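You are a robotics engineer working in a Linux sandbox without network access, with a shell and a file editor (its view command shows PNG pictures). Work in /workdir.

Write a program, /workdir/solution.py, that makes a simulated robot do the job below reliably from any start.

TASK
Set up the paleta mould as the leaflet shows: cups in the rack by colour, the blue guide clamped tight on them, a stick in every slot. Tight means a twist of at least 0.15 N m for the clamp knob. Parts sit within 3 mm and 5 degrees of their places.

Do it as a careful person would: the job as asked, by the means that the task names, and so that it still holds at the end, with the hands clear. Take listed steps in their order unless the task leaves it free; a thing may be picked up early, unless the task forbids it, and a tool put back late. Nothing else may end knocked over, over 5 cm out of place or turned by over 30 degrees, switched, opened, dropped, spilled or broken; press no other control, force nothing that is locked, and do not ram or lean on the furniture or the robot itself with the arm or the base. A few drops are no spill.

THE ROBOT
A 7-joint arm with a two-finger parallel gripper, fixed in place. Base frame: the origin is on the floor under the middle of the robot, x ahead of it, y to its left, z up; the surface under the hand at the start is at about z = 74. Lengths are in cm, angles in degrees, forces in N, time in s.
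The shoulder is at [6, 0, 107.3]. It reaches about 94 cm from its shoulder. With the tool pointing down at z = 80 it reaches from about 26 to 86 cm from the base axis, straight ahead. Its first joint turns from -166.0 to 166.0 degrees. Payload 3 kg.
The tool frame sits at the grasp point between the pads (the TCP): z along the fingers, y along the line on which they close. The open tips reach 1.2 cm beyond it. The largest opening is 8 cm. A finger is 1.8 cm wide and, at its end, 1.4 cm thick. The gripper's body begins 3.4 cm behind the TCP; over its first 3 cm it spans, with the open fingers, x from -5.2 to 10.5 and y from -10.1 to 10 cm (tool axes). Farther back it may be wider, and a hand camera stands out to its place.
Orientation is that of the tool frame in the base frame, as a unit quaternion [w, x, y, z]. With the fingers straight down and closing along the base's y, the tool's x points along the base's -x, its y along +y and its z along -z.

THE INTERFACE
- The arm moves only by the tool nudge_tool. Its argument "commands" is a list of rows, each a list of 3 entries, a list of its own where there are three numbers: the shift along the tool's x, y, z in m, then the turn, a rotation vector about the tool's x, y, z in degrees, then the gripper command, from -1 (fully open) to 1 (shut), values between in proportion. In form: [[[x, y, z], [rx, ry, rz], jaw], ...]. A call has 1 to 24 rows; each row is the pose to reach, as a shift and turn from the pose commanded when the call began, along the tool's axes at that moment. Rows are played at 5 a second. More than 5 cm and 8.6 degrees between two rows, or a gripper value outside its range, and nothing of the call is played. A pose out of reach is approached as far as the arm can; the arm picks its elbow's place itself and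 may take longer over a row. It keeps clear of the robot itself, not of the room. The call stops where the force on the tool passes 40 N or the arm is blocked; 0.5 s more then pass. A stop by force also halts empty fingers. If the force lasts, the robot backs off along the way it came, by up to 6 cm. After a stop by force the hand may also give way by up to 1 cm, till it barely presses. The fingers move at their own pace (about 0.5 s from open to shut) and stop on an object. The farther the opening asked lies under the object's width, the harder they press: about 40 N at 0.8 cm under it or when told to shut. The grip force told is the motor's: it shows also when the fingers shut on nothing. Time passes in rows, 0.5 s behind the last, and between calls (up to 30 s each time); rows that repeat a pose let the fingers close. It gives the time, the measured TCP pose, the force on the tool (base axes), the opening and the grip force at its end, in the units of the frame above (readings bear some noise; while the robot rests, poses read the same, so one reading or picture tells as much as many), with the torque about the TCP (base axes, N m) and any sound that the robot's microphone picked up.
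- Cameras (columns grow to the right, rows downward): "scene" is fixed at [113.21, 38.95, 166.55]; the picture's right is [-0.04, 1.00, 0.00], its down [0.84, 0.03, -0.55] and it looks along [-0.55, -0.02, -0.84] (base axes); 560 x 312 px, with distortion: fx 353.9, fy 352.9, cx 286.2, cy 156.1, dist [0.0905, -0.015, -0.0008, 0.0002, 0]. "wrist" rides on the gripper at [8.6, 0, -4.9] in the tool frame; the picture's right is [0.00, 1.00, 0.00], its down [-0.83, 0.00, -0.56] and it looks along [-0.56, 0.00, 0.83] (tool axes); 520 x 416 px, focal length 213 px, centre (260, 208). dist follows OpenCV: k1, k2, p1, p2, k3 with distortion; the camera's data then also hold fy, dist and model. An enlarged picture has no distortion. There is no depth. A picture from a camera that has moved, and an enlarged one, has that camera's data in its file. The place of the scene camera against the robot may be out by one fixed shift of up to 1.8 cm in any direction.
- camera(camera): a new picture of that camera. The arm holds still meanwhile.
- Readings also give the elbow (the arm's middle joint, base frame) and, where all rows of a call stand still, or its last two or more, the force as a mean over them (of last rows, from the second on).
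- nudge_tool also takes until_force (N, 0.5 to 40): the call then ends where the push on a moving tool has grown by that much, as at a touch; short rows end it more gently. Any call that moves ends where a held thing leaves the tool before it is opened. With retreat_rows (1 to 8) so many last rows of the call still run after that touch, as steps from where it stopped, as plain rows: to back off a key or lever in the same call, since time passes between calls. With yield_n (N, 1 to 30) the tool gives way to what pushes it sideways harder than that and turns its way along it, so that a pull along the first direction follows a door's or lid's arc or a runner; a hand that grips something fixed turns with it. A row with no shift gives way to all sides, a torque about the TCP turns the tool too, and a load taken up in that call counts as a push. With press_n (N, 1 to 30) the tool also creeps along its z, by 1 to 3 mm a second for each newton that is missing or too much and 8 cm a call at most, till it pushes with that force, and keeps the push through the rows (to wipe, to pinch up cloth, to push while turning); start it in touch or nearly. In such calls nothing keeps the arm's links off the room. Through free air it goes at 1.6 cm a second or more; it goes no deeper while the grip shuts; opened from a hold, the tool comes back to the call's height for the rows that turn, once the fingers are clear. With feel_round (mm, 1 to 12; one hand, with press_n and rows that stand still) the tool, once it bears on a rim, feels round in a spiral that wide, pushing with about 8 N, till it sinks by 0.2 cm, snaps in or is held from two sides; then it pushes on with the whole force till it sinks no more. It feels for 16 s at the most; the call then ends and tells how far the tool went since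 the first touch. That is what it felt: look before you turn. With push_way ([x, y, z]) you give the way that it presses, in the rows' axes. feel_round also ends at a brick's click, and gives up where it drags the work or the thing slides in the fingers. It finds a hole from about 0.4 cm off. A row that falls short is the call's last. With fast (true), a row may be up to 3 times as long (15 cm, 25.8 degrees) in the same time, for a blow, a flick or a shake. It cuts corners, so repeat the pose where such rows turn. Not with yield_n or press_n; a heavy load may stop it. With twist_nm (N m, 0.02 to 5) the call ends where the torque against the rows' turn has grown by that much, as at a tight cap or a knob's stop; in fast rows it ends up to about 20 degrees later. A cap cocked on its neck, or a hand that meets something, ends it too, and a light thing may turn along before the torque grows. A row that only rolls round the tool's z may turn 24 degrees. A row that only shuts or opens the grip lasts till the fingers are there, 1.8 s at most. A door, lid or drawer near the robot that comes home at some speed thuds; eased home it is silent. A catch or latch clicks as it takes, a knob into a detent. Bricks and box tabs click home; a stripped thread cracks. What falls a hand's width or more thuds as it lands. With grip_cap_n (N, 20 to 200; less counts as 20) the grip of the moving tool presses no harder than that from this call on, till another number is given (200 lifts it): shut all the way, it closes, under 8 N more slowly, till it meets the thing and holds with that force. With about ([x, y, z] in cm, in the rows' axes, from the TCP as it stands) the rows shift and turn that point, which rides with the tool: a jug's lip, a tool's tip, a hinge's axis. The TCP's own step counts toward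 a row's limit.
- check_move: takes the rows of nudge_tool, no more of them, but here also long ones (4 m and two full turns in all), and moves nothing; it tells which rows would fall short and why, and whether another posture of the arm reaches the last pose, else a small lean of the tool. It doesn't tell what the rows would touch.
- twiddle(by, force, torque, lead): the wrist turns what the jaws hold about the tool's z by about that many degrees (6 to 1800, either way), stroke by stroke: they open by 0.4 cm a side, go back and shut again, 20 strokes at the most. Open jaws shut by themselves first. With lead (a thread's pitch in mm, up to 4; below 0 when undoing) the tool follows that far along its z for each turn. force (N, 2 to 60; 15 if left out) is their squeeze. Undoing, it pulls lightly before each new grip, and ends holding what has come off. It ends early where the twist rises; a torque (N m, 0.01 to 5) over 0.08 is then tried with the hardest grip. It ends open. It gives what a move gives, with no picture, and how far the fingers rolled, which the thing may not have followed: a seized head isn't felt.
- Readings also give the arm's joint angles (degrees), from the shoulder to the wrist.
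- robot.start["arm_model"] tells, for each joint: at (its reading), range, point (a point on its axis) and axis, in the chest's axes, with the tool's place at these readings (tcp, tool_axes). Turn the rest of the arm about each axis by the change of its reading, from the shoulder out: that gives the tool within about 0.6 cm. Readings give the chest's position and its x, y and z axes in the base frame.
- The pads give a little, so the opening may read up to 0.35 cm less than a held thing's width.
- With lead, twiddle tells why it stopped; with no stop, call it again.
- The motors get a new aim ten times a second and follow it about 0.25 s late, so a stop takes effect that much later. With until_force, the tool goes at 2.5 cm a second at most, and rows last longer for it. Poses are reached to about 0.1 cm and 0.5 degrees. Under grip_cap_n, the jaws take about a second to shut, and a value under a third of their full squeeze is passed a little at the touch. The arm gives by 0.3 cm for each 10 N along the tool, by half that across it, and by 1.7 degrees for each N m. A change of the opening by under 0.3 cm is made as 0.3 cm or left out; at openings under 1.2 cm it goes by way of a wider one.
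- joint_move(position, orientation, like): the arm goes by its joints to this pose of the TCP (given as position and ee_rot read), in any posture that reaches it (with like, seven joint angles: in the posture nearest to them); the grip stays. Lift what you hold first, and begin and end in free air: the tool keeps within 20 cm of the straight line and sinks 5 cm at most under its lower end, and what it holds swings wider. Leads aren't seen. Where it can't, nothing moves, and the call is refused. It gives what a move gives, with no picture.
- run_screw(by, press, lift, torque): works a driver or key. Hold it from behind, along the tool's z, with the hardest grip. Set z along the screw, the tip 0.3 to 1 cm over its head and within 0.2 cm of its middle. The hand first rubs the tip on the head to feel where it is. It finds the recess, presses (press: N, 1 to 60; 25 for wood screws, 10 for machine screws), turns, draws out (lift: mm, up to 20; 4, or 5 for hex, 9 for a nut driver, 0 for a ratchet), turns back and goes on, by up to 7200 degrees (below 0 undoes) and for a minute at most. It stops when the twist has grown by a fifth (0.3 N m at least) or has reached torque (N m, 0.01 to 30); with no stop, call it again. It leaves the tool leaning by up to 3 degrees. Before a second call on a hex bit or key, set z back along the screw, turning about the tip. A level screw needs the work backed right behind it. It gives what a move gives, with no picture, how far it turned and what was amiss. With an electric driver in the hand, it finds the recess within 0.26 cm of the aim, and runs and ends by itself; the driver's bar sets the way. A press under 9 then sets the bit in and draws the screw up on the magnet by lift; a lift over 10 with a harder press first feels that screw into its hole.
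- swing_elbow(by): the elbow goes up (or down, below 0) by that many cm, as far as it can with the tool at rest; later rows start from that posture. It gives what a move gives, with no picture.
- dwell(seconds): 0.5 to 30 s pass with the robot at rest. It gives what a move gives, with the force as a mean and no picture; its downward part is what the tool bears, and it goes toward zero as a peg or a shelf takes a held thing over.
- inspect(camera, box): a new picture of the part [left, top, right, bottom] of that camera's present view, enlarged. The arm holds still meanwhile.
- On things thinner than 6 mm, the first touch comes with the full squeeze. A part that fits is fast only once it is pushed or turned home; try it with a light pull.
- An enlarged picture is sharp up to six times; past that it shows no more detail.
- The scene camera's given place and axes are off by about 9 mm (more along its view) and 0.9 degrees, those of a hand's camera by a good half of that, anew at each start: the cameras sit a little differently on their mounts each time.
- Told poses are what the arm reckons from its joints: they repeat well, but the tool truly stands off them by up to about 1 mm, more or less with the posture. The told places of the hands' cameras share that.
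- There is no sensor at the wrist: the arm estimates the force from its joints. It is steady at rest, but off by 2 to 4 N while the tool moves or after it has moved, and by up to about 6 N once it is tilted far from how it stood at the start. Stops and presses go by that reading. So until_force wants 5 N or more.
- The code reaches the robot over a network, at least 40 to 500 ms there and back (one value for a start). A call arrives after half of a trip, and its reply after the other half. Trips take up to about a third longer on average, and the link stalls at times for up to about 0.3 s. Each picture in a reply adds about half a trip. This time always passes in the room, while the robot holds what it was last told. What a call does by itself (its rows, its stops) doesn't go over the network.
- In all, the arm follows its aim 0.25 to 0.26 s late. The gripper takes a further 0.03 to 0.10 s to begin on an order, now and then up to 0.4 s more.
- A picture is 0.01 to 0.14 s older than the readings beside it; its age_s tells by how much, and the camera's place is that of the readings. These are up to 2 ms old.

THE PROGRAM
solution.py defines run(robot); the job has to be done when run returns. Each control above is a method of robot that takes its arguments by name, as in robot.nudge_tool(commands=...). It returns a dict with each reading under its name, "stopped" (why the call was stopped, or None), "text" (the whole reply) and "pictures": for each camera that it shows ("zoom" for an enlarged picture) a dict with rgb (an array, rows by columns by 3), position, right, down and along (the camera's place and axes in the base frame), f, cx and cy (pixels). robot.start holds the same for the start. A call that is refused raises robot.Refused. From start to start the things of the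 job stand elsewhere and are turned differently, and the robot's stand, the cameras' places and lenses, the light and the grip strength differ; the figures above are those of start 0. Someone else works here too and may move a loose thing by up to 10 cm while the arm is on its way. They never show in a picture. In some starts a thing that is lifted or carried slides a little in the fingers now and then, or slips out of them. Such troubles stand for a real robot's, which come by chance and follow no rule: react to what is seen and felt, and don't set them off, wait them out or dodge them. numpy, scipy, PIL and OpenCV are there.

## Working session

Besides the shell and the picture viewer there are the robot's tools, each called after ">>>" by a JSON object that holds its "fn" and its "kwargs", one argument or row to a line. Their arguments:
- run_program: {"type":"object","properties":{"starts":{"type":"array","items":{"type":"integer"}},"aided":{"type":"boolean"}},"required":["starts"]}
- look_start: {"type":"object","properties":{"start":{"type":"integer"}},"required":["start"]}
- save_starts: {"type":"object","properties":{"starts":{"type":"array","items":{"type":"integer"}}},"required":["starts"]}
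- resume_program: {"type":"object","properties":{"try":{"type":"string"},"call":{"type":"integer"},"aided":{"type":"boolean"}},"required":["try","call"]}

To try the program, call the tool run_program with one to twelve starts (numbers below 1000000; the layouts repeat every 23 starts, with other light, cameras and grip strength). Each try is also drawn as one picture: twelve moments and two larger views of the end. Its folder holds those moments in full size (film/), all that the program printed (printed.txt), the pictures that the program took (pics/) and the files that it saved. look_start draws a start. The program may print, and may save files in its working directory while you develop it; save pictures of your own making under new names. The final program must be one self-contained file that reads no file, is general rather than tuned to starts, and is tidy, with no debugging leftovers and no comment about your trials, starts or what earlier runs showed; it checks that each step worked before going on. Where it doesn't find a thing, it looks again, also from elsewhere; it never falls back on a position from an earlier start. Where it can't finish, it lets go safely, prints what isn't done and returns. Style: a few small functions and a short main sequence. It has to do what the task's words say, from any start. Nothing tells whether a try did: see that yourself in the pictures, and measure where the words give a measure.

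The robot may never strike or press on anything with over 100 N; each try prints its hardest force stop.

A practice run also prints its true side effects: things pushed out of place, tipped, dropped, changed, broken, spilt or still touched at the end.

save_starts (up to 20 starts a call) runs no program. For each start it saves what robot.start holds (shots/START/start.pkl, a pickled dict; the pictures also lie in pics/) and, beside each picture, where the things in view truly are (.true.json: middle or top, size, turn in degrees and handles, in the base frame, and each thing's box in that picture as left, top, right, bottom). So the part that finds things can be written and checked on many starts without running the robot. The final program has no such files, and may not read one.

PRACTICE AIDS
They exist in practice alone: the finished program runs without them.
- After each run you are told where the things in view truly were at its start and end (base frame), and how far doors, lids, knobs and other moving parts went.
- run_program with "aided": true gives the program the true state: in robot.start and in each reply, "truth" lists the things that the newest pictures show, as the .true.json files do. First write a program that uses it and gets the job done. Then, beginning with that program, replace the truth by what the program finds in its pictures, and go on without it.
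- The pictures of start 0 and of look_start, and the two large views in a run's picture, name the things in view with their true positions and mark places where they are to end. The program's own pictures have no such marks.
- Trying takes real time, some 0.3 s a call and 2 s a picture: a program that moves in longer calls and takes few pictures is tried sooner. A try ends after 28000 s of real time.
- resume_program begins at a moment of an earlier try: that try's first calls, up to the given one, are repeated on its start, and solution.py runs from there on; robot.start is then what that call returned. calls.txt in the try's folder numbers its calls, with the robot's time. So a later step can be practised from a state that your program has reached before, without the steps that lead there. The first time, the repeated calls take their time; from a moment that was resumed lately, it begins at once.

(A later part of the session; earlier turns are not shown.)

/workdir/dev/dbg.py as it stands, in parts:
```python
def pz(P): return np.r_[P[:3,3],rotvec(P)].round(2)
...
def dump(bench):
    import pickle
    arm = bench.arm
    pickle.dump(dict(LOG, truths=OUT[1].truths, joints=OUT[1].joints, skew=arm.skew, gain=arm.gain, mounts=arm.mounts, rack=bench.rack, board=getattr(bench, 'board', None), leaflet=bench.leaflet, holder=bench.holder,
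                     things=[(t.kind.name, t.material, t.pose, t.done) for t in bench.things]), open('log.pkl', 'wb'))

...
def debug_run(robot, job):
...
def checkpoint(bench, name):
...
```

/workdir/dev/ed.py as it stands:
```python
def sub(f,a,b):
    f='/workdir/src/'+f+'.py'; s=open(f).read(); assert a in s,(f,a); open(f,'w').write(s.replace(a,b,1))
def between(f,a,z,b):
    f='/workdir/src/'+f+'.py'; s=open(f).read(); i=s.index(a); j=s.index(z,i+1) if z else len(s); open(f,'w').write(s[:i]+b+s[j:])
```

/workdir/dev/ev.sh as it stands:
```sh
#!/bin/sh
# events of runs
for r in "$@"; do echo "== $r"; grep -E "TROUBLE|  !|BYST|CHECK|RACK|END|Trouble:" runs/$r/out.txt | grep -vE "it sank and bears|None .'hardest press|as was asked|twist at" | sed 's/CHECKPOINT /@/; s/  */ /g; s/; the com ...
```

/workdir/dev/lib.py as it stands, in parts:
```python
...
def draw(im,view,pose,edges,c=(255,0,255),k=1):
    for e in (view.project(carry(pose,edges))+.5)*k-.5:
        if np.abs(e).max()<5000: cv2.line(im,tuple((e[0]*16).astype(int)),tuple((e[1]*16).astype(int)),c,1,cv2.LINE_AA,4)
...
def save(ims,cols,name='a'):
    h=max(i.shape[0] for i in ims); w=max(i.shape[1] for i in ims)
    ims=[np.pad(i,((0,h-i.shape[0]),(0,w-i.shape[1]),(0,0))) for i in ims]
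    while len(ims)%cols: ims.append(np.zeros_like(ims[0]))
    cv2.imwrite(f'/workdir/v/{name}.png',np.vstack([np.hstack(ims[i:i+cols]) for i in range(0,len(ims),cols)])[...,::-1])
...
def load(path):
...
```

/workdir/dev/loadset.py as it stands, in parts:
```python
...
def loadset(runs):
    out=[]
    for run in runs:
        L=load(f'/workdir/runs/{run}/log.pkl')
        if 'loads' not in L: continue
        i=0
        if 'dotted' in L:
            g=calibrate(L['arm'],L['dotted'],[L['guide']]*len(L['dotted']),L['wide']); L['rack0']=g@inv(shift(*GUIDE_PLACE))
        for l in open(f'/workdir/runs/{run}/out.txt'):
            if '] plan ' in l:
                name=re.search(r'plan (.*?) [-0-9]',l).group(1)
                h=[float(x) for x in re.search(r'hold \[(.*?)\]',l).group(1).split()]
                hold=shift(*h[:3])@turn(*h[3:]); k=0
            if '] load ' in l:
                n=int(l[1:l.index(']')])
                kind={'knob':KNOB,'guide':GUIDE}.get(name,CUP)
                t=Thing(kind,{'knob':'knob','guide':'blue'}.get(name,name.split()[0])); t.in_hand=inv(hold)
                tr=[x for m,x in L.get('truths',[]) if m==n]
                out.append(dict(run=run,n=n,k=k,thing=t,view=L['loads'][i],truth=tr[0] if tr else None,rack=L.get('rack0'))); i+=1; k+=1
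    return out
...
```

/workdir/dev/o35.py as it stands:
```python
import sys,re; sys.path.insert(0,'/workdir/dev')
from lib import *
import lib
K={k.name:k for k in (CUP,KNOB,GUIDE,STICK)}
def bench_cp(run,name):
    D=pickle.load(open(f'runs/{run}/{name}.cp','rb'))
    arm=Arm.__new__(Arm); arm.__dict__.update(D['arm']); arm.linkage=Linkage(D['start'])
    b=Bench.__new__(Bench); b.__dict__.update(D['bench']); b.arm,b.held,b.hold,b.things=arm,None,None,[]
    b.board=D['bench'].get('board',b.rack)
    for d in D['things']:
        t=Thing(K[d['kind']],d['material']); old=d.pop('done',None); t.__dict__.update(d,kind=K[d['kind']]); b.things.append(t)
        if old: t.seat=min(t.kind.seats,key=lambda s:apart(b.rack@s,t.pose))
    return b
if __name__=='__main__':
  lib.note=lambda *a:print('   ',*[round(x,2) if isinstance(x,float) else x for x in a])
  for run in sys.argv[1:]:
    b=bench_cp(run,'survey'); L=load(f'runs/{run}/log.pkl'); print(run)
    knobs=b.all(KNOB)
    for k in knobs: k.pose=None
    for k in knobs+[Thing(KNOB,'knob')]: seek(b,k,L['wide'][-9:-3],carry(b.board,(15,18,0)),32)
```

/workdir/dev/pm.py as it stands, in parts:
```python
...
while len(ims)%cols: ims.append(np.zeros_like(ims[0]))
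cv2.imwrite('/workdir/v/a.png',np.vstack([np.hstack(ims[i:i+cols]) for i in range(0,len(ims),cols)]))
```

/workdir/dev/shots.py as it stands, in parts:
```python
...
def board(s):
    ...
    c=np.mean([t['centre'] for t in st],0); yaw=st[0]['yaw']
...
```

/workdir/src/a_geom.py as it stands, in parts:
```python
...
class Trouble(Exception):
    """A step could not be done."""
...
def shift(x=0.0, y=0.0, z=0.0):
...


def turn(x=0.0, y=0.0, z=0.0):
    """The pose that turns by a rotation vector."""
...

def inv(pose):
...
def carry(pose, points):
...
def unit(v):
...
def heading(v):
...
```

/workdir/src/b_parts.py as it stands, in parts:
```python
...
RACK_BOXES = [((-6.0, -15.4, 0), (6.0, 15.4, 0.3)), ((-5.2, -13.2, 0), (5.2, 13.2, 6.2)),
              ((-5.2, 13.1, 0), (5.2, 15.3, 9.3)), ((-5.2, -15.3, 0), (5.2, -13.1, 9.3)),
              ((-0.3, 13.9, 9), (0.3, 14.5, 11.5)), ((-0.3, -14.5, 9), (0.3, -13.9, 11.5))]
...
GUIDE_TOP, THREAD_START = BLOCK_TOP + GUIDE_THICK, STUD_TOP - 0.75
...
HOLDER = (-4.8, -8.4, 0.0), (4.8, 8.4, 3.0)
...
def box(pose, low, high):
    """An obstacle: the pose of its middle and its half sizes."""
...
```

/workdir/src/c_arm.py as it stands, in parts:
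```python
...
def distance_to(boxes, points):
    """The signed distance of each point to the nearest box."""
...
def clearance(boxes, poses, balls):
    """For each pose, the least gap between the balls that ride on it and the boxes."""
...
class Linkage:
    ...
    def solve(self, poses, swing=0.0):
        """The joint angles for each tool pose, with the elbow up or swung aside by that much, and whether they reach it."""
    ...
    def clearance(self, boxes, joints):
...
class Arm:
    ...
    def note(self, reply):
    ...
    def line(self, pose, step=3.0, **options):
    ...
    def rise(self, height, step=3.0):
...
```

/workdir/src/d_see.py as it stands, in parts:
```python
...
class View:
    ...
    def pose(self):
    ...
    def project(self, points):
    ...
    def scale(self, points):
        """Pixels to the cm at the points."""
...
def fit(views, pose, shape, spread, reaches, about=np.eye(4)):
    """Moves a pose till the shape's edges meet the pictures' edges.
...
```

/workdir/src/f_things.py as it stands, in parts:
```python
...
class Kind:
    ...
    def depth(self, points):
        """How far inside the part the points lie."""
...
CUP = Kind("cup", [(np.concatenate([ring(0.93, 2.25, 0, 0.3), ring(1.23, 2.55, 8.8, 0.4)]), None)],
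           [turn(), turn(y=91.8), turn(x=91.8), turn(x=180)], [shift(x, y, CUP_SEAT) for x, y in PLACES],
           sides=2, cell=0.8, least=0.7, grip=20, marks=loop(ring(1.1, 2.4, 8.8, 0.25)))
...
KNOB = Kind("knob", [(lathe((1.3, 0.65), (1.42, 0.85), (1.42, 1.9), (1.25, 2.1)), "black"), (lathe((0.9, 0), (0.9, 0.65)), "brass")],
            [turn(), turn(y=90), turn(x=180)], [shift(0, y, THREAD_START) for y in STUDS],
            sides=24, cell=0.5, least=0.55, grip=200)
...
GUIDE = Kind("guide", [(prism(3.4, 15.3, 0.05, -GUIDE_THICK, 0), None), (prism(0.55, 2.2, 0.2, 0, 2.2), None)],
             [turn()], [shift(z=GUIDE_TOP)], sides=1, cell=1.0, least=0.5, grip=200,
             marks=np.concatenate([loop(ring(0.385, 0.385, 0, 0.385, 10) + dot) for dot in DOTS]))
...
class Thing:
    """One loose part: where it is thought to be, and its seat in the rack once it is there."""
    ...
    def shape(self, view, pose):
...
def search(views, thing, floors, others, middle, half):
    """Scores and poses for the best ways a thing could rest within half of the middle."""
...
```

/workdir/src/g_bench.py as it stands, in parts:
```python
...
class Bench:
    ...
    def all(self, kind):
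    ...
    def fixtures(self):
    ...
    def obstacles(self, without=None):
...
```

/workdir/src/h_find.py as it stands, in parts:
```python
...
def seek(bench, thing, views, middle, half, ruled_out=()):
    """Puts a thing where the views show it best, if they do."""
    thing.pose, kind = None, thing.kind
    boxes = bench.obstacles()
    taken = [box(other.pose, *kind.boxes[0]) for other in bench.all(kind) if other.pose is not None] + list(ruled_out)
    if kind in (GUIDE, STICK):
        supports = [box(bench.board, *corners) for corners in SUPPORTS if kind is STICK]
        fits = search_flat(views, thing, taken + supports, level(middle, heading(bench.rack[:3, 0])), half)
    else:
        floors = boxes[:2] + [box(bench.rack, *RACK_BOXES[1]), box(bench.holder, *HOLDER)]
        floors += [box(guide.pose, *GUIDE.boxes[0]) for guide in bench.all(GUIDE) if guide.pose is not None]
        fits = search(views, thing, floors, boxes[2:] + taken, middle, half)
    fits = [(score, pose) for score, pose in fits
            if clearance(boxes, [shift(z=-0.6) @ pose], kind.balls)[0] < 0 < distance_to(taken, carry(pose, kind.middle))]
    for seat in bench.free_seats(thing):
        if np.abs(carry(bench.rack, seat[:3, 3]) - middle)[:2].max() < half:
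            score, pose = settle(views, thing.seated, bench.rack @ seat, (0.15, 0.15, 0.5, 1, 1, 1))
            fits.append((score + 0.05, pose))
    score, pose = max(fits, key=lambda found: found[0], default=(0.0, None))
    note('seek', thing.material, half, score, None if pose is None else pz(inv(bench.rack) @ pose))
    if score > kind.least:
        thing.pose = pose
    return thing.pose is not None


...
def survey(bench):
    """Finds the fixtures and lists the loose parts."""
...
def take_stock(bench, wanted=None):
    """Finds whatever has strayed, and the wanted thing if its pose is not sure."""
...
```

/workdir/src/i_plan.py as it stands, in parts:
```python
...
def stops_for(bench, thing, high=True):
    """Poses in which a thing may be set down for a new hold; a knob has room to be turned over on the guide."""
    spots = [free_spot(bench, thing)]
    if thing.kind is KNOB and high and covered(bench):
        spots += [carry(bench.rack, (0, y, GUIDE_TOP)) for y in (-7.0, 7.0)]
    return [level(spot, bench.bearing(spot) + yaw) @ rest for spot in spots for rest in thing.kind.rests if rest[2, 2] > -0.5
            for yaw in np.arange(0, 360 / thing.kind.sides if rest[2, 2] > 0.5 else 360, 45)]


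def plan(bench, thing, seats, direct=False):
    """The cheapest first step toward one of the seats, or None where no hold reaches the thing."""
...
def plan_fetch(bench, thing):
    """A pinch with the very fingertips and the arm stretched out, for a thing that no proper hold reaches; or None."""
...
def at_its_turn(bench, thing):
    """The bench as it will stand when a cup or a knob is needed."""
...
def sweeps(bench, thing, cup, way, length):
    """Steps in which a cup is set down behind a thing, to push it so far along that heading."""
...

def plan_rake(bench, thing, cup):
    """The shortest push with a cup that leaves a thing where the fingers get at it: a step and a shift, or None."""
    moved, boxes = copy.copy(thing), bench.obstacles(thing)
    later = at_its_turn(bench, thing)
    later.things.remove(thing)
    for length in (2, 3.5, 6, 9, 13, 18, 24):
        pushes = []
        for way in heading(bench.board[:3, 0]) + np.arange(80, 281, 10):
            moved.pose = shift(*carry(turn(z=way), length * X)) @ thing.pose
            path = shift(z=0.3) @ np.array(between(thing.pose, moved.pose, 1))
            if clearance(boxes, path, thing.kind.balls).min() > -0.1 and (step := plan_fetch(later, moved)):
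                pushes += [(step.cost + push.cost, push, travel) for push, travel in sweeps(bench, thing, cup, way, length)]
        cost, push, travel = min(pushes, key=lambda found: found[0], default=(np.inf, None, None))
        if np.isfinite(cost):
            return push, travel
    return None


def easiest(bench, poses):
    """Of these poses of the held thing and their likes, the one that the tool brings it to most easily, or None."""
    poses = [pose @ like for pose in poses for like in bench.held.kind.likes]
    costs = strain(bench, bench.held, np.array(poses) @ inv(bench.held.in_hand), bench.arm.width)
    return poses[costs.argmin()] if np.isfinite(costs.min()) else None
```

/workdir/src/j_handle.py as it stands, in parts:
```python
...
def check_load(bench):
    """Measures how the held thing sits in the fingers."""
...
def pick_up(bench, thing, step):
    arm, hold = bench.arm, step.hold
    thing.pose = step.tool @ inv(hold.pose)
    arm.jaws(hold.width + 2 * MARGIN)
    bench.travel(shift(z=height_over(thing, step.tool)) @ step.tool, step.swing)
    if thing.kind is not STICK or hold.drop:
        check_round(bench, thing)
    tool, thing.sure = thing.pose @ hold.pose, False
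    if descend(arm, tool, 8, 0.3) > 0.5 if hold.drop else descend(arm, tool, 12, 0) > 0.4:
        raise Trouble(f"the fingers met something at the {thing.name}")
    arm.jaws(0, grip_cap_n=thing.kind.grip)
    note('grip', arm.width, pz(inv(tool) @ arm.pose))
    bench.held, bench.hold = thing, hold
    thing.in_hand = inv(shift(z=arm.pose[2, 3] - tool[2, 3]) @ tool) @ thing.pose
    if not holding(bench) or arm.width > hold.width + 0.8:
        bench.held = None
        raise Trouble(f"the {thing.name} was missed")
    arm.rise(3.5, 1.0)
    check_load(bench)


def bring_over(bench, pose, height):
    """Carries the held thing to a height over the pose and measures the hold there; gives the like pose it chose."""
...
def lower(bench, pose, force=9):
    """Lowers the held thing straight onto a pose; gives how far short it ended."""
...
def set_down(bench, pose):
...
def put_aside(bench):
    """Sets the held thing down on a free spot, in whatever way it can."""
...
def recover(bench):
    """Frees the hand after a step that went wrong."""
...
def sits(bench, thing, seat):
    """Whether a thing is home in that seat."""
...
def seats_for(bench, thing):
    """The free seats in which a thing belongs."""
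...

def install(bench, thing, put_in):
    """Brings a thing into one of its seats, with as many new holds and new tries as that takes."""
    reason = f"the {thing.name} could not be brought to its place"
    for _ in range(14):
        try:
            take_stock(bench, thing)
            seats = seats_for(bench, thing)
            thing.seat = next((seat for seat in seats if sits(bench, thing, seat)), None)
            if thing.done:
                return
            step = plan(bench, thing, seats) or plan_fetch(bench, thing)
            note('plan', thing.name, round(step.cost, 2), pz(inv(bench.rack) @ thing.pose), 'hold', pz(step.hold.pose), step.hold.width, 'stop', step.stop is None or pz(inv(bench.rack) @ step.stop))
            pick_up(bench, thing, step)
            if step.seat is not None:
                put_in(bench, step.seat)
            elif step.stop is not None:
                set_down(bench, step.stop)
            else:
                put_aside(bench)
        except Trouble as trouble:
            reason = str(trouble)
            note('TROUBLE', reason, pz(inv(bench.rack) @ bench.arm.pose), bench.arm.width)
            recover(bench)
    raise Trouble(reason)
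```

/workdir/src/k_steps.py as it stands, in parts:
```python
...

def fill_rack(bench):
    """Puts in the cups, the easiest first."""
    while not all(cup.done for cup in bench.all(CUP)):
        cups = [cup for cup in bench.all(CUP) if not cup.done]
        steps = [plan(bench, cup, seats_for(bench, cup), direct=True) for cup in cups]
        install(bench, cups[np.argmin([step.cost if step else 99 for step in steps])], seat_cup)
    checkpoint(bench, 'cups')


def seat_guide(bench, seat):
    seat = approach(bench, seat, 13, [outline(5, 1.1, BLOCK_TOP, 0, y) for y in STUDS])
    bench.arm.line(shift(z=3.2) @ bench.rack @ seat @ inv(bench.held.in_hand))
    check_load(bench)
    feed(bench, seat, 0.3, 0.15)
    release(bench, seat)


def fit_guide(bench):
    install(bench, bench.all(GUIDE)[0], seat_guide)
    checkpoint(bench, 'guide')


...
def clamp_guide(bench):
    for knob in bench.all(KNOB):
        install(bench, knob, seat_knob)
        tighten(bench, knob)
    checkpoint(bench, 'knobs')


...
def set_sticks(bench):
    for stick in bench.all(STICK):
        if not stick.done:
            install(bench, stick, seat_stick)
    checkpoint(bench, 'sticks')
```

```bash
cd /workdir && python3 - <<'E'
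import sys; sys.path.insert(0,'dev')
from ed import *
between('i_plan','def plan_rake','def easiest','''def plan_rake(bench, thing, cup, limit):
    """A push with a cup that leaves a thing where fetching it costs less than the limit: a step and a shift, or None."""
    moved, boxes, later, pushes = copy.copy(thing), bench.obstacles(thing), at_its_turn(bench, thing), []
    later.things.remove(thing)
    for way, length in itertools.product(heading(bench.board[:3, 0]) + np.arange(84, 277, 12), (2, 3.5, 6, 9, 13, 18)):
        moved.pose = shift(*carry(turn(z=way), length * X)) @ thing.pose
        if clearance(boxes, shift(z=0.3) @ np.array(between(thing.pose, moved.pose, 1)), thing.kind.balls).min() > -0.1:
            step = plan_fetch(later, moved)
            if step and step.cost < limit:
                pushes += [(2 * step.cost + push.cost + length / 8, push, travel) for push, travel in sweeps(bench, thing, cup, way, length)]
    pushes = [push for push in pushes if np.isfinite(push[0])]
    return min(pushes, key=lambda push: push[0])[1:] if pushes else None


''')
between('j_handle','def install',None,'''def persist(attempt, bench, thing, *arguments):
    """Repeats an attempt at a thing till it is done, and frees the hand after each mishap."""
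    reason = f"the {thing.name} could not be brought to its place"
    for _ in range(14):
        try:
            take_stock(bench, thing)
            if attempt(bench, thing, *arguments):
                return
        except Trouble as trouble:
            reason = str(trouble)
            note('TROUBLE', reason, pz(inv(bench.rack) @ bench.arm.pose), bench.arm.width)
            recover(bench)
    raise Trouble(reason)


def install(bench, thing, put_in):
    """Takes a thing one step toward its seat; True once it is seen to be home."""
    seats = seats_for(bench, thing)
    thing.seat = next((seat for seat in seats if sits(bench, thing, seat)), None)
    if thing.done:
        return True
    step = plan(bench, thing, seats) or plan_fetch(bench, thing)
    if step is None:
        thing.sure = False
        raise Trouble(f"the {thing.name} is out of reach")
    note('plan', thing.name, round(step.cost, 2), pz(inv(bench.rack) @ thing.pose), 'hold', pz(step.hold.pose), step.hold.width, 'stop', step.stop is None or pz(inv(bench.rack) @ step.stop))
    pick_up(bench, thing, step)
    if step.seat is not None:
        put_in(bench, step.seat)
    elif step.stop is not None:
        set_down(bench, step.stop)
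    else:
        put_aside(bench)
    return False


def easiest_cup(bench, cups):
    steps = [plan(bench, cup, seats_for(bench, cup), direct=True) for cup in cups]
    return cups[np.argmin([step.cost if step else 99 for step in steps])]


def rake(bench, thing, limit):
    """Pushes a far thing to a better place with a cup, and puts the cup back; False where no push would help."""
    arm, cup = bench.arm, easiest_cup(bench, [cup for cup in bench.all(CUP) if cup is not thing])
    take_stock(bench, cup)
    home, found = cup.pose, plan_rake(bench, thing, cup, limit)
    if found is None:
        return False
    step, travel = found
    note('RAKE', thing.name, step.cost, pz(inv(bench.board) @ thing.pose), pz(inv(bench.board) @ step.stop), travel @ bench.board[:3, :3])
    pick_up(bench, cup, step)
    thing.sure = False
    if lower(bench, bring_over(bench, step.stop, 4)) > 0.5:
        raise Trouble(f"the cup met something at the {thing.name}")
    arm.line(shift(*travel) @ arm.pose, 0.4, until_force=7)
    thing.pose = shift(*travel) @ thing.pose
    arm.rise(4)
    check_load(bench)
    set_down(bench, home)
    return True


def bring_near(bench, thing):
    """Takes a far thing one step nearer; True once it can be got at when its turn comes, or nothing more helps."""
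    later = at_its_turn(bench, thing)
    if plan(later, thing, seats_for(bench, thing)):
        return True
    steps = plan_fetch(bench, thing), plan_fetch(later, thing)
    now, then = [step.cost if step else np.inf for step in steps]
    note('FAR', thing.name, pz(inv(bench.board) @ thing.pose), now, then, steps[0] and (pz(steps[0].hold.pose), steps[0].hold.width, steps[0].swing))
    if min(now, then) > 3 and rake(bench, thing, min(now, then) - 0.8):
        return False
    if now >= then + 1:
        return True
    pick_up(bench, thing, steps[0])
    put_aside(bench)
    return False
''')
between('k_steps','def fill_rack','def seat_guide','''def gather(bench):
    """Brings what lies too far away within reach, while the rack is still empty."""
    for thing in bench.all(KNOB) + bench.all(CUP):
        if thing.kind is KNOB or np.linalg.norm((thing.middle - bench.arm.linkage.shoulder)[:2]) > 78:
            persist(bring_near, bench, thing)
    checkpoint(bench, 'gather')


def fill_rack(bench):
    while cups := [cup for cup in bench.all(CUP) if not cup.done]:
        persist(install, bench, easiest_cup(bench, cups), seat_cup)
    checkpoint(bench, 'cups')


''')
sub('k_steps','install(bench, bench.all(GUIDE)[0], seat_guide)','persist(install, bench, bench.all(GUIDE)[0], seat_guide)')
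sub('k_steps','install(bench, knob, seat_knob)','persist(install, bench, knob, seat_knob)')
sub('k_steps','install(bench, stick, seat_stick)','persist(install, bench, stick, seat_stick)')
sub('h_find','''    taken = [box(other.pose, *kind.boxes[0]) for other in bench.all(kind) if other.pose is not None] + list(ruled_out)
''','''    others = [other.pose for other in bench.all(kind) if other.pose is not None]
    taken = [box(other, *kind.boxes[0]) for other in others] + list(ruled_out)
''')
sub('h_find','''distance_to(taken, carry(pose, kind.middle))]''','''distance_to(taken, carry(pose, kind.middle))
            and all(kind.depth(carry(inv(other) @ pose, kind.inside)).max() < 0.2 for other in others)]''')
sub('j_handle','''    tool, thing.sure = thing.pose @ hold.pose, False
''','''    tool, thing.sure = thing.pose @ hold.pose, False
    note('links', arm.joints, arm.linkage.clearance(bench.obstacles(thing), arm.linkage.solve([tool], arm.joints[2])[0]))
''')
sub('j_handle',"note('grip', arm.width, pz(inv(tool) @ arm.pose))","note('grip', arm.width, pz(inv(tool) @ arm.pose), arm.joints)")
E
cat > dev/t7.py <<'E'

def job(bench):
    if not bench.things:
        survey(bench)
    if not any(t.done for t in bench.things): gather(bench)
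    fill_rack(bench)
    if not bench.things[0].done: fit_guide(bench)
    if not all(t.done for t in bench.all(KNOB)): clamp_guide(bench)
    set_sticks(bench)
    bench.arm.rise(12)

def run(robot):
    debug_run(robot, job)
E
cat > dev/t9.py <<'E'

def job(bench):
    if not bench.things:
        survey(bench)
    gather(bench)

def run(robot):
    debug_run(robot, job)
E
sed -i 's/RACK|END/RACK|FAR|RAKE|END/' dev/ev.sh; dev/mk t9
```

```text
(no output)
```

>>> {"fn": "run_program", "kwargs": {
  "starts": [8,2,21],
  "aided": true
}}

```text
start 8: the program ran to its end; ended at 265 s after 142 calls; force stops 0; side effects: none; picture: runs/032_start8/film.png
truly, at the start (base frame, cm): red paleta cup middle [68.1, 27.4, 79.6], turned 138.0 degrees; paleta stick middle [35.2, 67.1, 80.9], turned 135.0 degrees; red paleta cup middle [79.1, 33.1, 79.6], turned -165.0 degrees; paleta stick middle [31.0, 62.8, 80.9], turned 135.0 degrees; yellow paleta cup middle [62.6, 29.8, 79.6], turned -127.0 degrees; paleta stick middle [32.3, 70.0, 80.9], turned 135.0 degrees; yellow paleta cup middle [73.6, 43.1, 79.6], turned 84.0 degrees; paleta stick middle [28.0, 65.8, 80.9], turned 135.0 degrees; green paleta cup middle [80.9, 40.7, 79.6], turned -11.0 degrees; paleta stick middle [29.3, 73.0, 80.9], turned 135.0 degrees; green paleta cup middle [66.0, 19.8, 79.6], turned -178.0 degrees; paleta stick middle [25.1, 68.8, 80.9], turned 135.0 degrees; purple paleta cup middle [70.5, 33.4, 79.6], turned 74.0 degrees; paleta stick middle [26.3, 76.0, 80.9], turned 135.0 degrees; purple paleta cup middle [76.4, 20.8, 79.6], turned 79.0 degrees; paleta stick middle [22.1, 71.7, 80.9], turned 135.0 degrees
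truly, at the end (base frame, cm): red paleta cup middle [68.1, 27.4, 79.6], turned 138.0 degrees; paleta stick middle [35.2, 67.1, 80.9], turned 135.0 degrees; red paleta cup middle [79.1, 33.1, 79.6], turned -165.0 degrees; yellow paleta cup middle [62.6, 29.8, 79.6], turned -127.0 degrees; paleta stick middle [32.3, 70.0, 80.9], turned 135.0 degrees; yellow paleta cup middle [73.6, 43.1, 79.6], turned 84.0 degrees; green paleta cup middle [80.9, 40.7, 79.6], turned -11.0 degrees; paleta stick middle [29.3, 73.0, 80.9], turned 135.0 degrees; green paleta cup middle [66.0, 19.8, 79.6], turned -178.0 degrees; purple paleta cup middle [70.5, 33.4, 79.6], turned 74.0 degrees; paleta stick middle [26.3, 76.0, 80.9], turned 135.0 degrees; purple paleta cup middle [76.1, 20.8, 79.6], turned 81.0 degrees; stick guide middle [58.0, 56.6, 77.9], turned 135.0 degrees; clamp knob middle [65.1, 59.9, 76.2], turned -152.0 degrees; clamp knob middle [59.3, 69.2, 75.3], turned -149.0 degrees; paleta work board middle [52.0, 50.6, 76.1], turned 135.0 degrees

start 2: the program ran to its end; ended at 153 s after 77 calls; force stops 0; side effects: none; picture: runs/032_start2/film.png
truly, at the start (base frame, cm): red paleta cup middle [66.5, 19.2, 79.6], turned -148.0 degrees; paleta stick middle [35.2, 60.0, 80.9], turned 135.0 degrees; red paleta cup middle [89.7, 13.4, 76.4], turned -49.0 degrees; paleta stick middle [31.0, 55.8, 80.9], turned 135.0 degrees; yellow paleta cup middle [59.0, 20.6, 79.6], turned 2.0 degrees; paleta stick middle [32.3, 63.0, 80.9], turned 135.0 degrees; yellow paleta cup middle [79.2, 34.8, 79.6], turned -57.0 degrees; paleta stick middle [28.0, 58.7, 80.9], turned 135.0 degrees; green paleta cup middle [81.6, 23.6, 79.6], turned 139.0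 degrees; paleta stick middle [29.3, 65.9, 80.9], turned 135.0 degrees; green paleta cup middle [73.5, 10.1, 79.6], turned -84.0 degrees; paleta stick middle [25.1, 61.7, 80.9], turned 135.0 degrees; purple paleta cup middle [68.5, 29.8, 79.6], turned -158.0 degrees; paleta stick middle [26.3, 68.9, 80.9], turned 135.0 degrees; purple paleta cup middle [78.6, 16.5, 79.6], turned 64.0 degrees; paleta stick middle [22.1, 64.7, 80.9], turned 135.0 degrees
truly, at the end (base frame, cm): red paleta cup middle [66.5, 19.2, 79.6], turned -148.0 degrees; paleta stick middle [35.2, 60.0, 80.9], turned 135.0 degrees; red paleta cup middle [89.7, 13.4, 76.4], turned -49.0 degrees; paleta stick middle [31.0, 55.8, 80.9], turned 135.0 degrees; yellow paleta cup middle [59.0, 20.6, 79.6], turned 2.0 degrees; paleta stick middle [32.3, 63.0, 80.9], turned 135.0 degrees; yellow paleta cup middle [79.2, 34.8, 79.6], turned -57.0 degrees; paleta stick middle [28.0, 58.7, 80.9], turned 135.0 degrees; green paleta cup middle [81.6, 23.6, 79.6], turned 139.0 degrees; paleta stick middle [29.3, 65.9, 80.9], turned 135.0 degrees; green paleta cup middle [73.5, 10.1, 79.6], turned -84.0 degrees; paleta stick middle [25.1, 61.7, 80.9], turned 135.0 degrees; purple paleta cup middle [68.5, 29.8, 79.6], turned -158.0 degrees; paleta stick middle [26.3, 68.9, 80.9], turned 135.0 degrees; purple paleta cup middle [78.6, 16.5, 79.6], turned 64.0 degrees; paleta stick middle [22.1, 64.7, 80.9], turned 135.0 degrees

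start 21: the program ran to its end; ended at 226 s after 139 calls; force stops 0; side effects: none; picture: runs/032_start21/film.png
truly, at the start (base frame, cm): red paleta cup middle [62.7, 25.0, 79.6], turned -150.0 degrees; paleta stick middle [31.7, 63.5, 80.9], turned 135.0 degrees; red paleta cup middle [84.5, 26.6, 79.6], turned -156.0 degrees; paleta stick middle [27.5, 59.3, 80.9], turned 135.0 degrees; yellow paleta cup middle [54.8, 22.8, 79.6], turned 91.0 degrees; paleta stick middle [28.8, 66.5, 80.9], turned 135.0 degrees; yellow paleta cup middle [68.7, 37.8, 79.6], turned -101.0 degrees; paleta stick middle [24.5, 62.3, 80.9], turned 135.0 degrees; green paleta cup middle [73.8, 31.2, 79.6], turned 137.0 degrees; paleta stick middle [25.8, 69.5, 80.9], turned 135.0 degrees; green paleta cup middle [66.5, 11.4, 79.6], turned 22.0 degrees; paleta stick middle [21.5, 65.2, 80.9], turned 135.0 degrees; purple paleta cup middle [60.8, 31.8, 79.6], turned 135.0 degrees; paleta stick middle [22.8, 72.4, 80.9], turned 135.0 degrees; purple paleta cup middle [74.5, 23.2, 79.6], turned 49.0 degrees; paleta stick middle [18.6, 68.2, 80.9], turned 135.0 degrees
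truly, at the end (base frame, cm): red paleta cup middle [62.7, 25.0, 79.6], turned -150.0 degrees; paleta stick middle [31.7, 63.5, 80.9], turned 135.0 degrees; red paleta cup middle [84.5, 26.6, 79.6], turned -156.0 degrees; paleta stick middle [27.5, 59.3, 80.9], turned 135.0 degrees; yellow paleta cup middle [54.8, 22.8, 79.6], turned 91.0 degrees; paleta stick middle [28.8, 66.5, 80.9], turned 135.0 degrees; yellow paleta cup middle [68.7, 37.8, 79.6], turned -101.0 degrees; paleta stick middle [24.5, 62.3, 80.9], turned 135.0 degrees; green paleta cup middle [73.8, 31.2, 79.6], turned 137.0 degrees; paleta stick middle [25.8, 69.5, 80.9], turned 135.0 degrees; green paleta cup middle [66.5, 11.4, 79.6], turned 22.0 degrees; paleta stick middle [21.5, 65.2, 80.9], turned 135.0 degrees; purple paleta cup middle [60.8, 31.8, 79.6], turned 135.0 degrees; paleta stick middle [22.8, 72.4, 80.9], turned 135.0 degrees; purple paleta cup middle [74.5, 23.2, 79.6], turned 49.0 degrees; paleta stick middle [18.6, 68.2, 80.9], turned 135.0 degrees
```

```bash
cd /workdir && for s in 8 2 21; do echo == $s; grep -vE "seek (red|yel|gre|pur)|board|guide|lower" runs/032_start$s/out.txt | sed 's/  */ /g; s/array//g' | cut -c1-175 | tail -n +3; done
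```

```text
== 8
[36] CHECKPOINT survey
[48] seek knob 7 0.89 [ 21.37 -2.69 -0.05 0. 0. -37.82]
[61] seek knob 7 0.81 [24.25 8.36 0.1 -4.49 89.92 4.49]
[61] FAR knob [24.24 8.35 0.1 -4.48 89.92 4.48] inf inf None
[61] RAKE knob 5.29 [24.24 8.35 0.1 -4.48 89.92 4.48] [ 28.71 11.08 -0.44 40.53 8.61 -151.26] [-2.28 -1.02 0. ]
[69] hover purple cup 0.95 [ 0.05 -0.05 -0.08 0. -0. -3.12]
[69] links [17.5 40.3 -0.6 92.3 -8.2 36.8 32.8] [12.1]
[72] grip 5.09 [ 0.04 0. 0.03 0.15 -0.15 -0. ] [18.9 44.7 -2.1 91.1 -8.5 34.1 36.8]
[75] load purple cup 0.98 0.71 [ 0.01 0.02 0.06 -0.35 -1.65 -0.64] 5.09
[82] load purple cup 0.98 0.74 [ 0.01 -0.01 0.01 0.23 0.04 -0.32] 5.09
[88] load purple cup 0.98 0.73 [-0.01 -0.01 -0.01 -0.18 -0. -0.07] 5.09
[95] load purple cup 0.98 0.75 [ 0. 0.01 0.02 -0.16 0.08 -0.31] 5.09
[101] down 0.94 [-0.26 -0.06 -0.08 0. 0. 1.26]
[114] seek knob 7 0.66 [ 23.39 7.87 -1.19 0. 0. -37.27]
[114] FAR knob [ 23.38 7.86 -1.19 0. 0. -37.28] 3.97 4.41 (([ -0.32, -0.25, 2.88, -156.98, -53.48, -40.6 ]), np.float64(3.0), -30)
[123] hover knob 0.9 [ 0.45 0.67 0. -0. -0. 4.18]
[123] links [ 65.6 74.1 -23.2 52.9 28.4 28.1 -183. ] [-1.14]
[125] ! nudge_tool t=240.4 stopped in row 10: the arm was blocked (forearm on something outside); the commanded pose {} [59.22, 69.38, 79.91] [62.3, 77.8, -19.8, 45.4, 26.5, 3
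[125] TROUBLE the fingers met something at the knob [ 23.99 8.27 4.71 -172.41 -6.76 -45.78] 4.22
[142] seek knob 7 0.74 [ 23.13 7.72 -0.68 -34.13 39.11 -37.38]
[142] FAR knob [ 23.12 7.71 -0.68 -34.13 39.11 -37.39] inf inf None
[142] CHECKPOINT gather
[142] END cpu 111.54 MB 370
== 2
[35] CHECKPOINT survey
[48] seek knob 7 0.88 [ 18. 21.61 -0.03 0. 0. -51.36]
[63] seek knob 7 0.82 [23.09 34.89 0.1 0.38 90. -0.38]
[63] FAR knob [22.99 35.13 0.1 0.3 90. -0.3 ] inf inf None
[77] CHECKPOINT gather
[77] END cpu 53.25 MB 369
== 21
[36] CHECKPOINT survey
[48] seek knob 7 0.8 [ 10.28 38.6 -0.04 0. 0. -40.84]
[62] seek knob 7 0.65 [ 1.32 -12.95 7.6 -104.61 37.25 104.61]
[62] seek knob 20 0.76 [-12.39 -26.49 -1.2 0. 0. -44.78]
[74] seek knob 7 0.54 [-12.38 -30.99 -1.2 0. 0. -45.22]
[74] seek knob 20 0.75 [-12.8 -49.22 -1.2 0. 0. -42.06]
[86] seek knob 7 0.65 [ -8. -55.16 0.21 -78.19 63.06 78.19]
[86] seek knob 20 0.72 [ -8.01 -41.75 -1.2 0. 0. -43.55]
[110] seek knob 62 0.71 [-19.5 -54.98 -1.2 0. 0. -42.44]
[125] seek knob 7 0.71 [ -12.35 -51.85 0.21 119.2 15.82 -119.2 ]
[125] seek knob 20 0.69 [ -7.88 -41.73 -1.2 0. 0. -43.37]
[139] seek knob 7 0.72 [ -7.63 -41.31 -1.21 0. 0. -47.26]
[139] FAR knob [ -7.66 -41.25 -1.21 0. 0. -47.24] inf 3.22 None
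[139] CHECKPOINT gather
[139] END cpu 88.37 MB 617
```

```bash
cd /workdir && cat > dev/o45.py <<'E'
import cv2,sys,pickle,numpy as np
run,key=sys.argv[1:3]; L=pickle.load(open(f'/workdir/runs/{run}/log.pkl','rb'))
ns=[int(x) for x in sys.argv[4:]]; w=int(sys.argv[3]); V=[v for v in L[key] if not ns or v['n'] in ns]
def tile(v):
    im=np.ascontiguousarray(np.clip(v['rgb'],0,255).astype(np.uint8)[...,::-1]); h=w*4//5; s=min(w/im.shape[1],h/im.shape[0]); im=cv2.resize(im,None,fx=s,fy=s,interpolation=cv2.INTER_AREA)
    o=np.zeros((h,w,3),np.uint8); o[:im.shape[0],:im.shape[1]]=im[:h,:w]; cv2.putText(o,str(v['n']),(3,12),0,0.4,(0,255,255),1); return o
T=[tile(v) for v in V]; c=1200//w; T+=[T[0]*0]*(-len(T)%c)
cv2.imwrite('/workdir/v/a.png',np.vstack([np.hstack(T[i:i+c]) for i in range(0,len(T),c)]))
E
python3 dev/o45.py 032_start21 located 200; sed -n '/def tint/,/^def /p' src/d_see.py | head -60; grep -n "seek knob 32" runs/032_start*/out.txt | cut -c1-120
```

```text
    def tint(self, name):
        """A map of how much each pixel looks like the named material; 0.5 is the border."""
        self.tints = self.tints or tints(self.rgb * self.arm.gain[self.camera], self.focal[0])
        return self.tints[name]


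def pick(image, pixels):
def tints(rgb, focal):
    """For each material, a map of how much each pixel looks like it."""
    rgb = cv2.GaussianBlur(np.float32(rgb), (0, 0), 0.7)
    r, g, b = np.moveaxis(rgb, -1, 0)
    total = r + g + b + 10
    u, v = (r - g) / total, (g - b) / total
    maps = {"red": ramp(u, 0.2, 0.34) * ramp(v, 0.19, 0.12),
            "yellow": ramp(v - 0.35 * u, 0.115, 0.19) * ramp(u, -0.02, 0.04),
            "green": ramp(np.minimum(-u, v), 0.02, 0.1),
            "purple": ramp(np.minimum(1.5 * u, -v), 0.02, 0.12),
            "brass": ramp(v + 0.5 * u, 0.2, 0.27) * ramp(u, 0.0, 0.05),
            "black": ramp(total, 330, 200) * ramp(u + v + 9 / total, -0.06, -0.015) * ramp(u + v, 0.2, 0.13),
            "blue": ramp(-v, 0.03, 0.1) * ramp(u, 0.05, 0.02) * ramp(u - v, 0.0, 0.035),
            "warm": (r - b) / (r + b + 6),
            "wood": ramp(u + v, 0.03, 0.1) * ramp(total, 50, 110),
            "white": ramp(np.abs(u + v - 0.03), 0.13, 0.09) * ramp(total, 200, 330),
            "any": np.sqrt(rgb / 255)}
    hollows = {name: binary_fill_holes(maps[name] > 0.5) & (maps[name] <= 0.5) for name in COLOURS}
    for name in COLOURS:
        maps[name][np.any(list(hollows.values()), 0)] = 0
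        maps[name][hollows[name]] = 1
    maps["cup"] = np.max([maps[name] for name in COLOURS], 0)
    maps["cover"] = np.maximum(maps["cup"], maps["blue"])
    maps["black"] *= 1 - maps["cup"]
    maps["knob"] = np.maximum(maps["black"], maps["brass"])
    pale = cv2.GaussianBlur(np.log(g + 8) - 3 * u + 0.6 * maps["wood"], (0, 0), focal / 300)
    ridge = cv2.morphologyEx(pale, cv2.MORPH_TOPHAT, np.ones((int(focal / 24) * 2 + 1,) * 2, np.uint8))
    maps["stick"] = ramp(ridge, 0.05, 0.14) * maps["wood"] * (1 - maps["cup"])
    return maps


def balance(view, board):
runs/032_start2/out.txt:11:[35] seek knob 32 0.73 [ 18.    21.6   -0.08   0.     0.   -50.14]
runs/032_start2/out.txt:12:[35] seek knob 32 0.68 [23.08 34.95  0.12  6.54 89.83 -6.54]
runs/032_start21/out.txt:11:[36] seek knob 32 0.74 [ 10.23  38.59  -0.02   0.     0.   -41.35]
runs/032_start21/out.txt:12:[36] seek knob 32 0.64 [ -2.7   -7.84   6.19   0.     0.   -38.99]
runs/032_start8/out.txt:11:[36] seek knob 32 0.82 [ 21.37  -2.67  -0.09   0.     0.   -42.57]
runs/032_start8/out.txt:12:[36] seek knob 32 0.66 [24.15  8.52  0.12  0.35 90.   -0.35]
```

View /workdir/v/a.png

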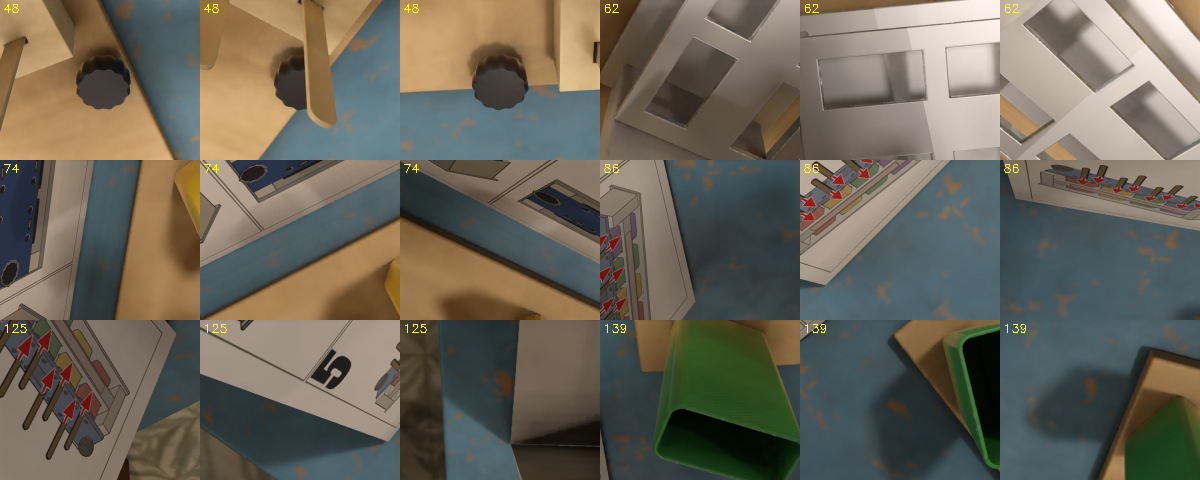

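```bash
cd /workdir && sed -n '/^def balance/,$p' src/d_see.py; cat dev/lib.py; ls -d runs/02[5-9]* | tr '\n' ' '
```

```text
def balance(view, board):
    """Sets the camera's colour gains so that the board's wood has its usual colour."""
    points = carry(board, grid(np.arange(-10, 21.0), np.arange(-38, 39.0), [0.0]).reshape(-1, 3))
    colours = view.sample(np.float32(view.rgb), points[view.sees(points)])
    warm = (colours[:, 0] - colours[:, 2]) / (colours[:, 0] + colours[:, 2] + 6)
    colours = colours[(warm > np.percentile(warm, 45)) & (warm < np.percentile(warm, 85))]
    view.arm.gain[view.camera] = WOOD / np.median(colours[colours[:, 1] >= np.median(colours[:, 1])], 0)
    view.tints = {}


# ---------------------------------------------------------------- fitting edges

def along(edges, spacing):
    """Points spread along the edges, and the way each edge runs."""
    counts = np.round(np.linalg.norm(edges[:, 1] - edges[:, 0], axis=1) / spacing + 0.3).astype(int)
    which = np.repeat(np.arange(len(edges)), counts)
    share = (np.arange(len(which)) - np.repeat(np.cumsum(counts) - counts, counts) + 0.5) / counts[which]
    ways = edges[which, 1] - edges[which, 0]
    return edges[which, 0] + ways * share[:, None], unit(ways)


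def silhouette(view, pose, corners):
    """The edges that bound a convex body in the picture; the body lies to their left."""
    return loop(corners[cv2.convexHull(np.float32(view.project(carry(pose, corners))), clockwise=True, returnPoints=False)[:, 0]])


def snap(view, pose, edges, material, reach):
    """Searches across the edges, up to reach cm, for where the picture shows them."""
    points, ways = along(edges, max(0.2, np.linalg.norm(edges[:, 1] - edges[:, 0], axis=1).sum() / 300))
    seen = view.sees(carry(pose, points))
    points, ways = points[seen], ways[seen]
    if len(points) < 4:
        return None
    pixels, scale = view.project(carry(pose, points)), view.scale(carry(pose, points))
    run = unit(view.project(carry(pose, points + 0.02 * ways)) - pixels)
    normal = np.stack([-run[:, 1], run[:, 0]], 1)
    span = np.maximum(reach * scale, 2.5)
    offsets = span[:, None] * np.linspace(-1, 1, 25)
    spots = pixels[:, None] + offsets[..., None] * normal[:, None]
    gap = np.maximum(span / 10, 0.8)[:, None, None] * normal[:, None]

    def drop(image, gap):
        return np.mean([pick(image, spots + k * run[:, None] - gap) - pick(image, spots + k * run[:, None] + gap) for k in (-1.5, 0, 1.5)], 0)

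    change = drop(view.tint("any"), gap)
    step = 3 * np.linalg.norm(change, axis=-1)
    if material == "dark":
        step = np.maximum(-2 * change.sum(-1), 0)
    elif material == "warm":
        step = np.maximum(drop(view.tint(material), gap), 0)
    elif material != "any":
        step *= np.clip(drop(view.tint(material), 2.5 * gap) + (0.1 if reach > 0.3 else 0.7), 0.05, 1)
    best = np.clip((step * (1 - 0.5 * np.linspace(-1, 1, 25) ** 2)).argmax(1), 1, 23)
    rows = np.arange(len(best))
    before, peak, after = step[rows, best - 1], step[rows, best], step[rows, best + 1]
    nudge = np.clip((after - before) / np.maximum(4 * peak - 2 * (before + after), 1e-4), -1, 1)
    found = pixels + (offsets[rows, best] + nudge * span / 12)[:, None] * normal
    return points, found, normal, np.clip(peak / 0.25, 0, 1), 1 / np.maximum(scale * reach / 5, 0.6)


def fit(views, pose, shape, spread, reaches, about=np.eye(4)):
    """Moves a pose till the shape's edges meet the pictures' edges.

    shape(view, pose) lists (edges, material); spread holds the expected errors of the three shifts
    and turns, in the frame `about` of the thing, with 0 for those that stay. Gives the pose and the
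    share of the edges that was found.
    """
    spread = np.array(spread, float)
    free, values, base, back = spread > 0, np.zeros(np.count_nonzero(spread)), pose @ about, inv(about)

    def posed(values):
        full = np.zeros(6)
        full[free] = values * spread[free]
        return base @ shift(*full[:3]) @ turn(*full[3:]) @ back

    def misses(values):
        moved = posed(values)
        return np.concatenate([((view.project(carry(moved, points)) - found) * normal).sum(1) * sharpness
                               for view, (points, found, normal, _, sharpness) in matches])

    share = 0.0
    for reach in reaches:
        matches = [(view, snap(view, pose, edges, material, reach)) for view in views for edges, material in shape(view, pose)]
        matches = [(view, match) for view, match in matches if match]
        if not matches:
            return pose, 0.0
        strength = np.concatenate([match[3] for _, match in matches])
        miss = misses(values)
        slope = np.stack([misses(values + 1e-3 * row) - miss for row in np.eye(len(values))], 1) / 1e-3
        step = np.zeros(len(values))
        for softness in (4, 2, 1.5, 1, 1):
            weight = strength / (1 + ((miss + slope @ step) / softness) ** 2) ** 2
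            step = -np.linalg.solve((slope.T * weight) @ slope + 4 * np.eye(len(values)), (slope.T * weight) @ miss + 4 * values)
        values = values + step
        pose, share = posed(values), np.mean(strength * (np.abs(miss + slope @ step) < 1.5))
    return pose, share


def fixed(edges, material="any"):
    return lambda view, pose: [(edges, material)]
import glob, pickle, json, sys, numpy as np, cv2
np.set_printoptions(suppress=True,linewidth=170,precision=2)
for f in sorted(glob.glob('/workdir/src/[a-y]_*.py')): exec(compile(open(f).read(),f,'exec'))
sys.path.insert(0,'/workdir/dev')
import shots
class Still:
    def __init__(s,n): s.start=shots.start(n)
def true_rack(n):
    o,U,V=shots.board(n); return level(o+[0,0,75.2],heading(V))
def draw(im,view,pose,edges,c=(255,0,255),k=1):
    for e in (view.project(carry(pose,edges))+.5)*k-.5:
        if np.abs(e).max()<5000: cv2.line(im,tuple((e[0]*16).astype(int)),tuple((e[1]*16).astype(int)),c,1,cv2.LINE_AA,4)
def big(view,k=1): return cv2.resize(view.rgb,None,fx=k,fy=k,interpolation=cv2.INTER_CUBIC if k>=1 else cv2.INTER_AREA)
def save(ims,cols,name='a'):
    h=max(i.shape[0] for i in ims); w=max(i.shape[1] for i in ims)
    ims=[np.pad(i,((0,h-i.shape[0]),(0,w-i.shape[1]),(0,0))) for i in ims]
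    while len(ims)%cols: ims.append(np.zeros_like(ims[0]))
    cv2.imwrite(f'/workdir/v/{name}.png',np.vstack([np.hstack(ims[i:i+cols]) for i in range(0,len(ims),cols)])[...,::-1])
def pz(P): return np.r_[P[:3,3],rotvec(P)].round(2)
def note(*a): print(*a)
def load(path):
    L=pickle.load(open(path,'rb'))
    class A: pass
    arm=A(); arm.skew=L['skew']; arm.gain=L['gain']; arm.mounts=L['mounts']
    def mk(d):
        v=View.__new__(View); v.__dict__.update(d); v.arm=arm; v.tints={}; return v
    for k,x in list(L.items()):
        if isinstance(x,list) and x and isinstance(x[0],dict) and 'rgb' in x[0]: L[k]=[mk(d) for d in x]
    L['arm']=arm
    return L
def pics(run,arm,pat='*_wrist'):
    """Views from a try's pics folder (tool pose from the mount)."""
    out=[]
    mount=np.mean(arm.mounts,0); mount[:3,:3]=Rotation.from_matrix(mount[:3,:3]).as_matrix()
    for f in sorted(glob.glob(f'/workdir/runs/{run}/pics/{pat}.json')):
        p=json.load(open(f)); p=p.get('camera',p) if isinstance(p.get('camera'),dict) else p
        p['rgb']=cv2.imread(f[:-4]+'png')[...,::-1].copy()
        arm.pose=camera_pose(p)@inv(mount); arm.width=getattr(arm,'width',2.5)
        v=View(arm,'scene' if 'scene' in f else 'wrist',p); v.name=f.split('/')[-1][:-5]; out.append(v)
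    return out
def keep(*a): pass
runs/025_start1 runs/026_start1 runs/027_start1 runs/028_start12 runs/028_start14 runs/028_start20 runs/029_start0 runs/029_start13 runs/029_start18 runs/029_start21 runs/029_start8 runs/029_start9 
```

```bash
cd /workdir && python3 - <<'E'
import sys; sys.path.insert(0,'dev')
from ed import *
sub('f_things','[turn(), turn(y=90), turn(x=180)], [shift(0, y, THREAD_START)','[turn(), turn(y=90), turn(x=180), turn(y=58.5)], [shift(0, y, THREAD_START)')
sub('i_plan','for rest in thing.kind.rests if rest[2, 2] > -0.5','for rest in thing.kind.rests[:2 + (thing.kind is CUP)]')
E
cat > dev/o46.py <<'E'
import sys,os; sys.path.insert(0,'/workdir/dev')
from o35 import *
def aim(views):
    A=np.zeros((3,3)); r=np.zeros(3)
    for v in views:
        h,w=v.rgb.shape[:2]; d=unit(v.pose[:3,:3]@np.r_[(np.array([w/2,h/2])-v.centre)/v.focal,1]); M=np.eye(3)-np.outer(d,d); A+=M; r+=M@v.pose[:3,3]
    return np.linalg.solve(A,r)
if __name__=='__main__':
  out=[]
  for run in sys.argv[2:]:
    if not os.path.exists(f'runs/{run}/survey.cp'): continue
    b=bench_cp(run,'survey'); L=load(f'runs/{run}/log.pkl'); V=L.get('located',[]); t=Thing(KNOB,'knob'); floors=b.fixtures()[:2]+[box(b.rack,*RACK_BOXES[1]),box(b.holder,*HOLDER)]
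    for i in range(0,len(V),3):
        vs=V[i:i+3]; m=aim(vs); fl=floors+([box(b.rack@GUIDE.seats[0],*GUIDE.boxes[0])] if m[2]>85 else [])
        fits=sorted(search(vs,t,fl,b.fixtures()[2:],m,7),key=lambda f:-f[0])
        if fits and fits[0][0]>0.45: out.append((run,i,[(s,p) for s,p in fits[:12]]))
  pickle.dump(out,open(sys.argv[1],'wb'))
E
grep -n "self.centre\|self.focal" src/d_see.py | head -3
(python3 dev/o46.py v/k1.pkl 027_start1 028_start12 028_start14 028_start20 029_start0 029_start13 032_start21 & python3 dev/o46.py v/k2.pkl 029_start18 029_start21 029_start8 029_start9 032_start8 032_start2 026_start1; wait) 2>&1 | tail -5
```

```text
17:        self.focal = np.array([picture["f"], picture.get("fy", picture["f"])])
18:        self.centre = np.array([picture["cx"], picture["cy"]]) - 0.5
35:        return flat * self.focal + self.centre
```

```bash
cd /workdir && cat > dev/o47.py <<'E'
from o46 import *
out=pickle.load(open('v/k1.pkl','rb'))+pickle.load(open('v/k2.pkl','rb')); t=Thing(KNOB,'knob'); tiles=[]; Ls={}; keepv=[]
for run,i,fits in out:
    if run not in Ls: Ls={run:load(f'runs/{run}/log.pkl')}
    vs=Ls[run]['located'][i:i+3]; s,p=fits[0]; share=fit(vs,p,t.shape,[0.01]*6,[0.15])[1]
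    ims=[]
    for v in vs:
        c=v.project(carry(p,[KNOB.middle]))[0]; r=2.4*float(v.scale(carry(p,KNOB.middle))); im=v.rgb.copy()
        for e,_ in t.shape(v,p): draw(im,v,p,e)
        M=np.array([[33/r,0,33-33/r*c[0]],[0,33/r,33-33/r*c[1]]]); ims.append(cv2.warpAffine(cv2.GaussianBlur(im,(0,0),r/80),M,(66,66)))
    im=np.vstack([np.zeros((14,198,3),np.uint8),np.hstack(ims)]); cv2.putText(im,'%d: %.2f %.2f z%.1f'%(len(tiles),s,share,p[2,2]),(2,11),0,0.42,(255,255,0),1); tiles.append(im)
    for v in vs: v.tints={}
    keepv.append((run,i,fits,[{k:x for k,x in v.__dict__.items() if k!='arm'} for v in vs],vs[0].arm.gain,vs[0].arm.skew))
pickle.dump(keepv,open('v/knobset.pkl','wb')); save(tiles,6); print(len(tiles))
E
python3 dev/o47.py
```

```text
69
```

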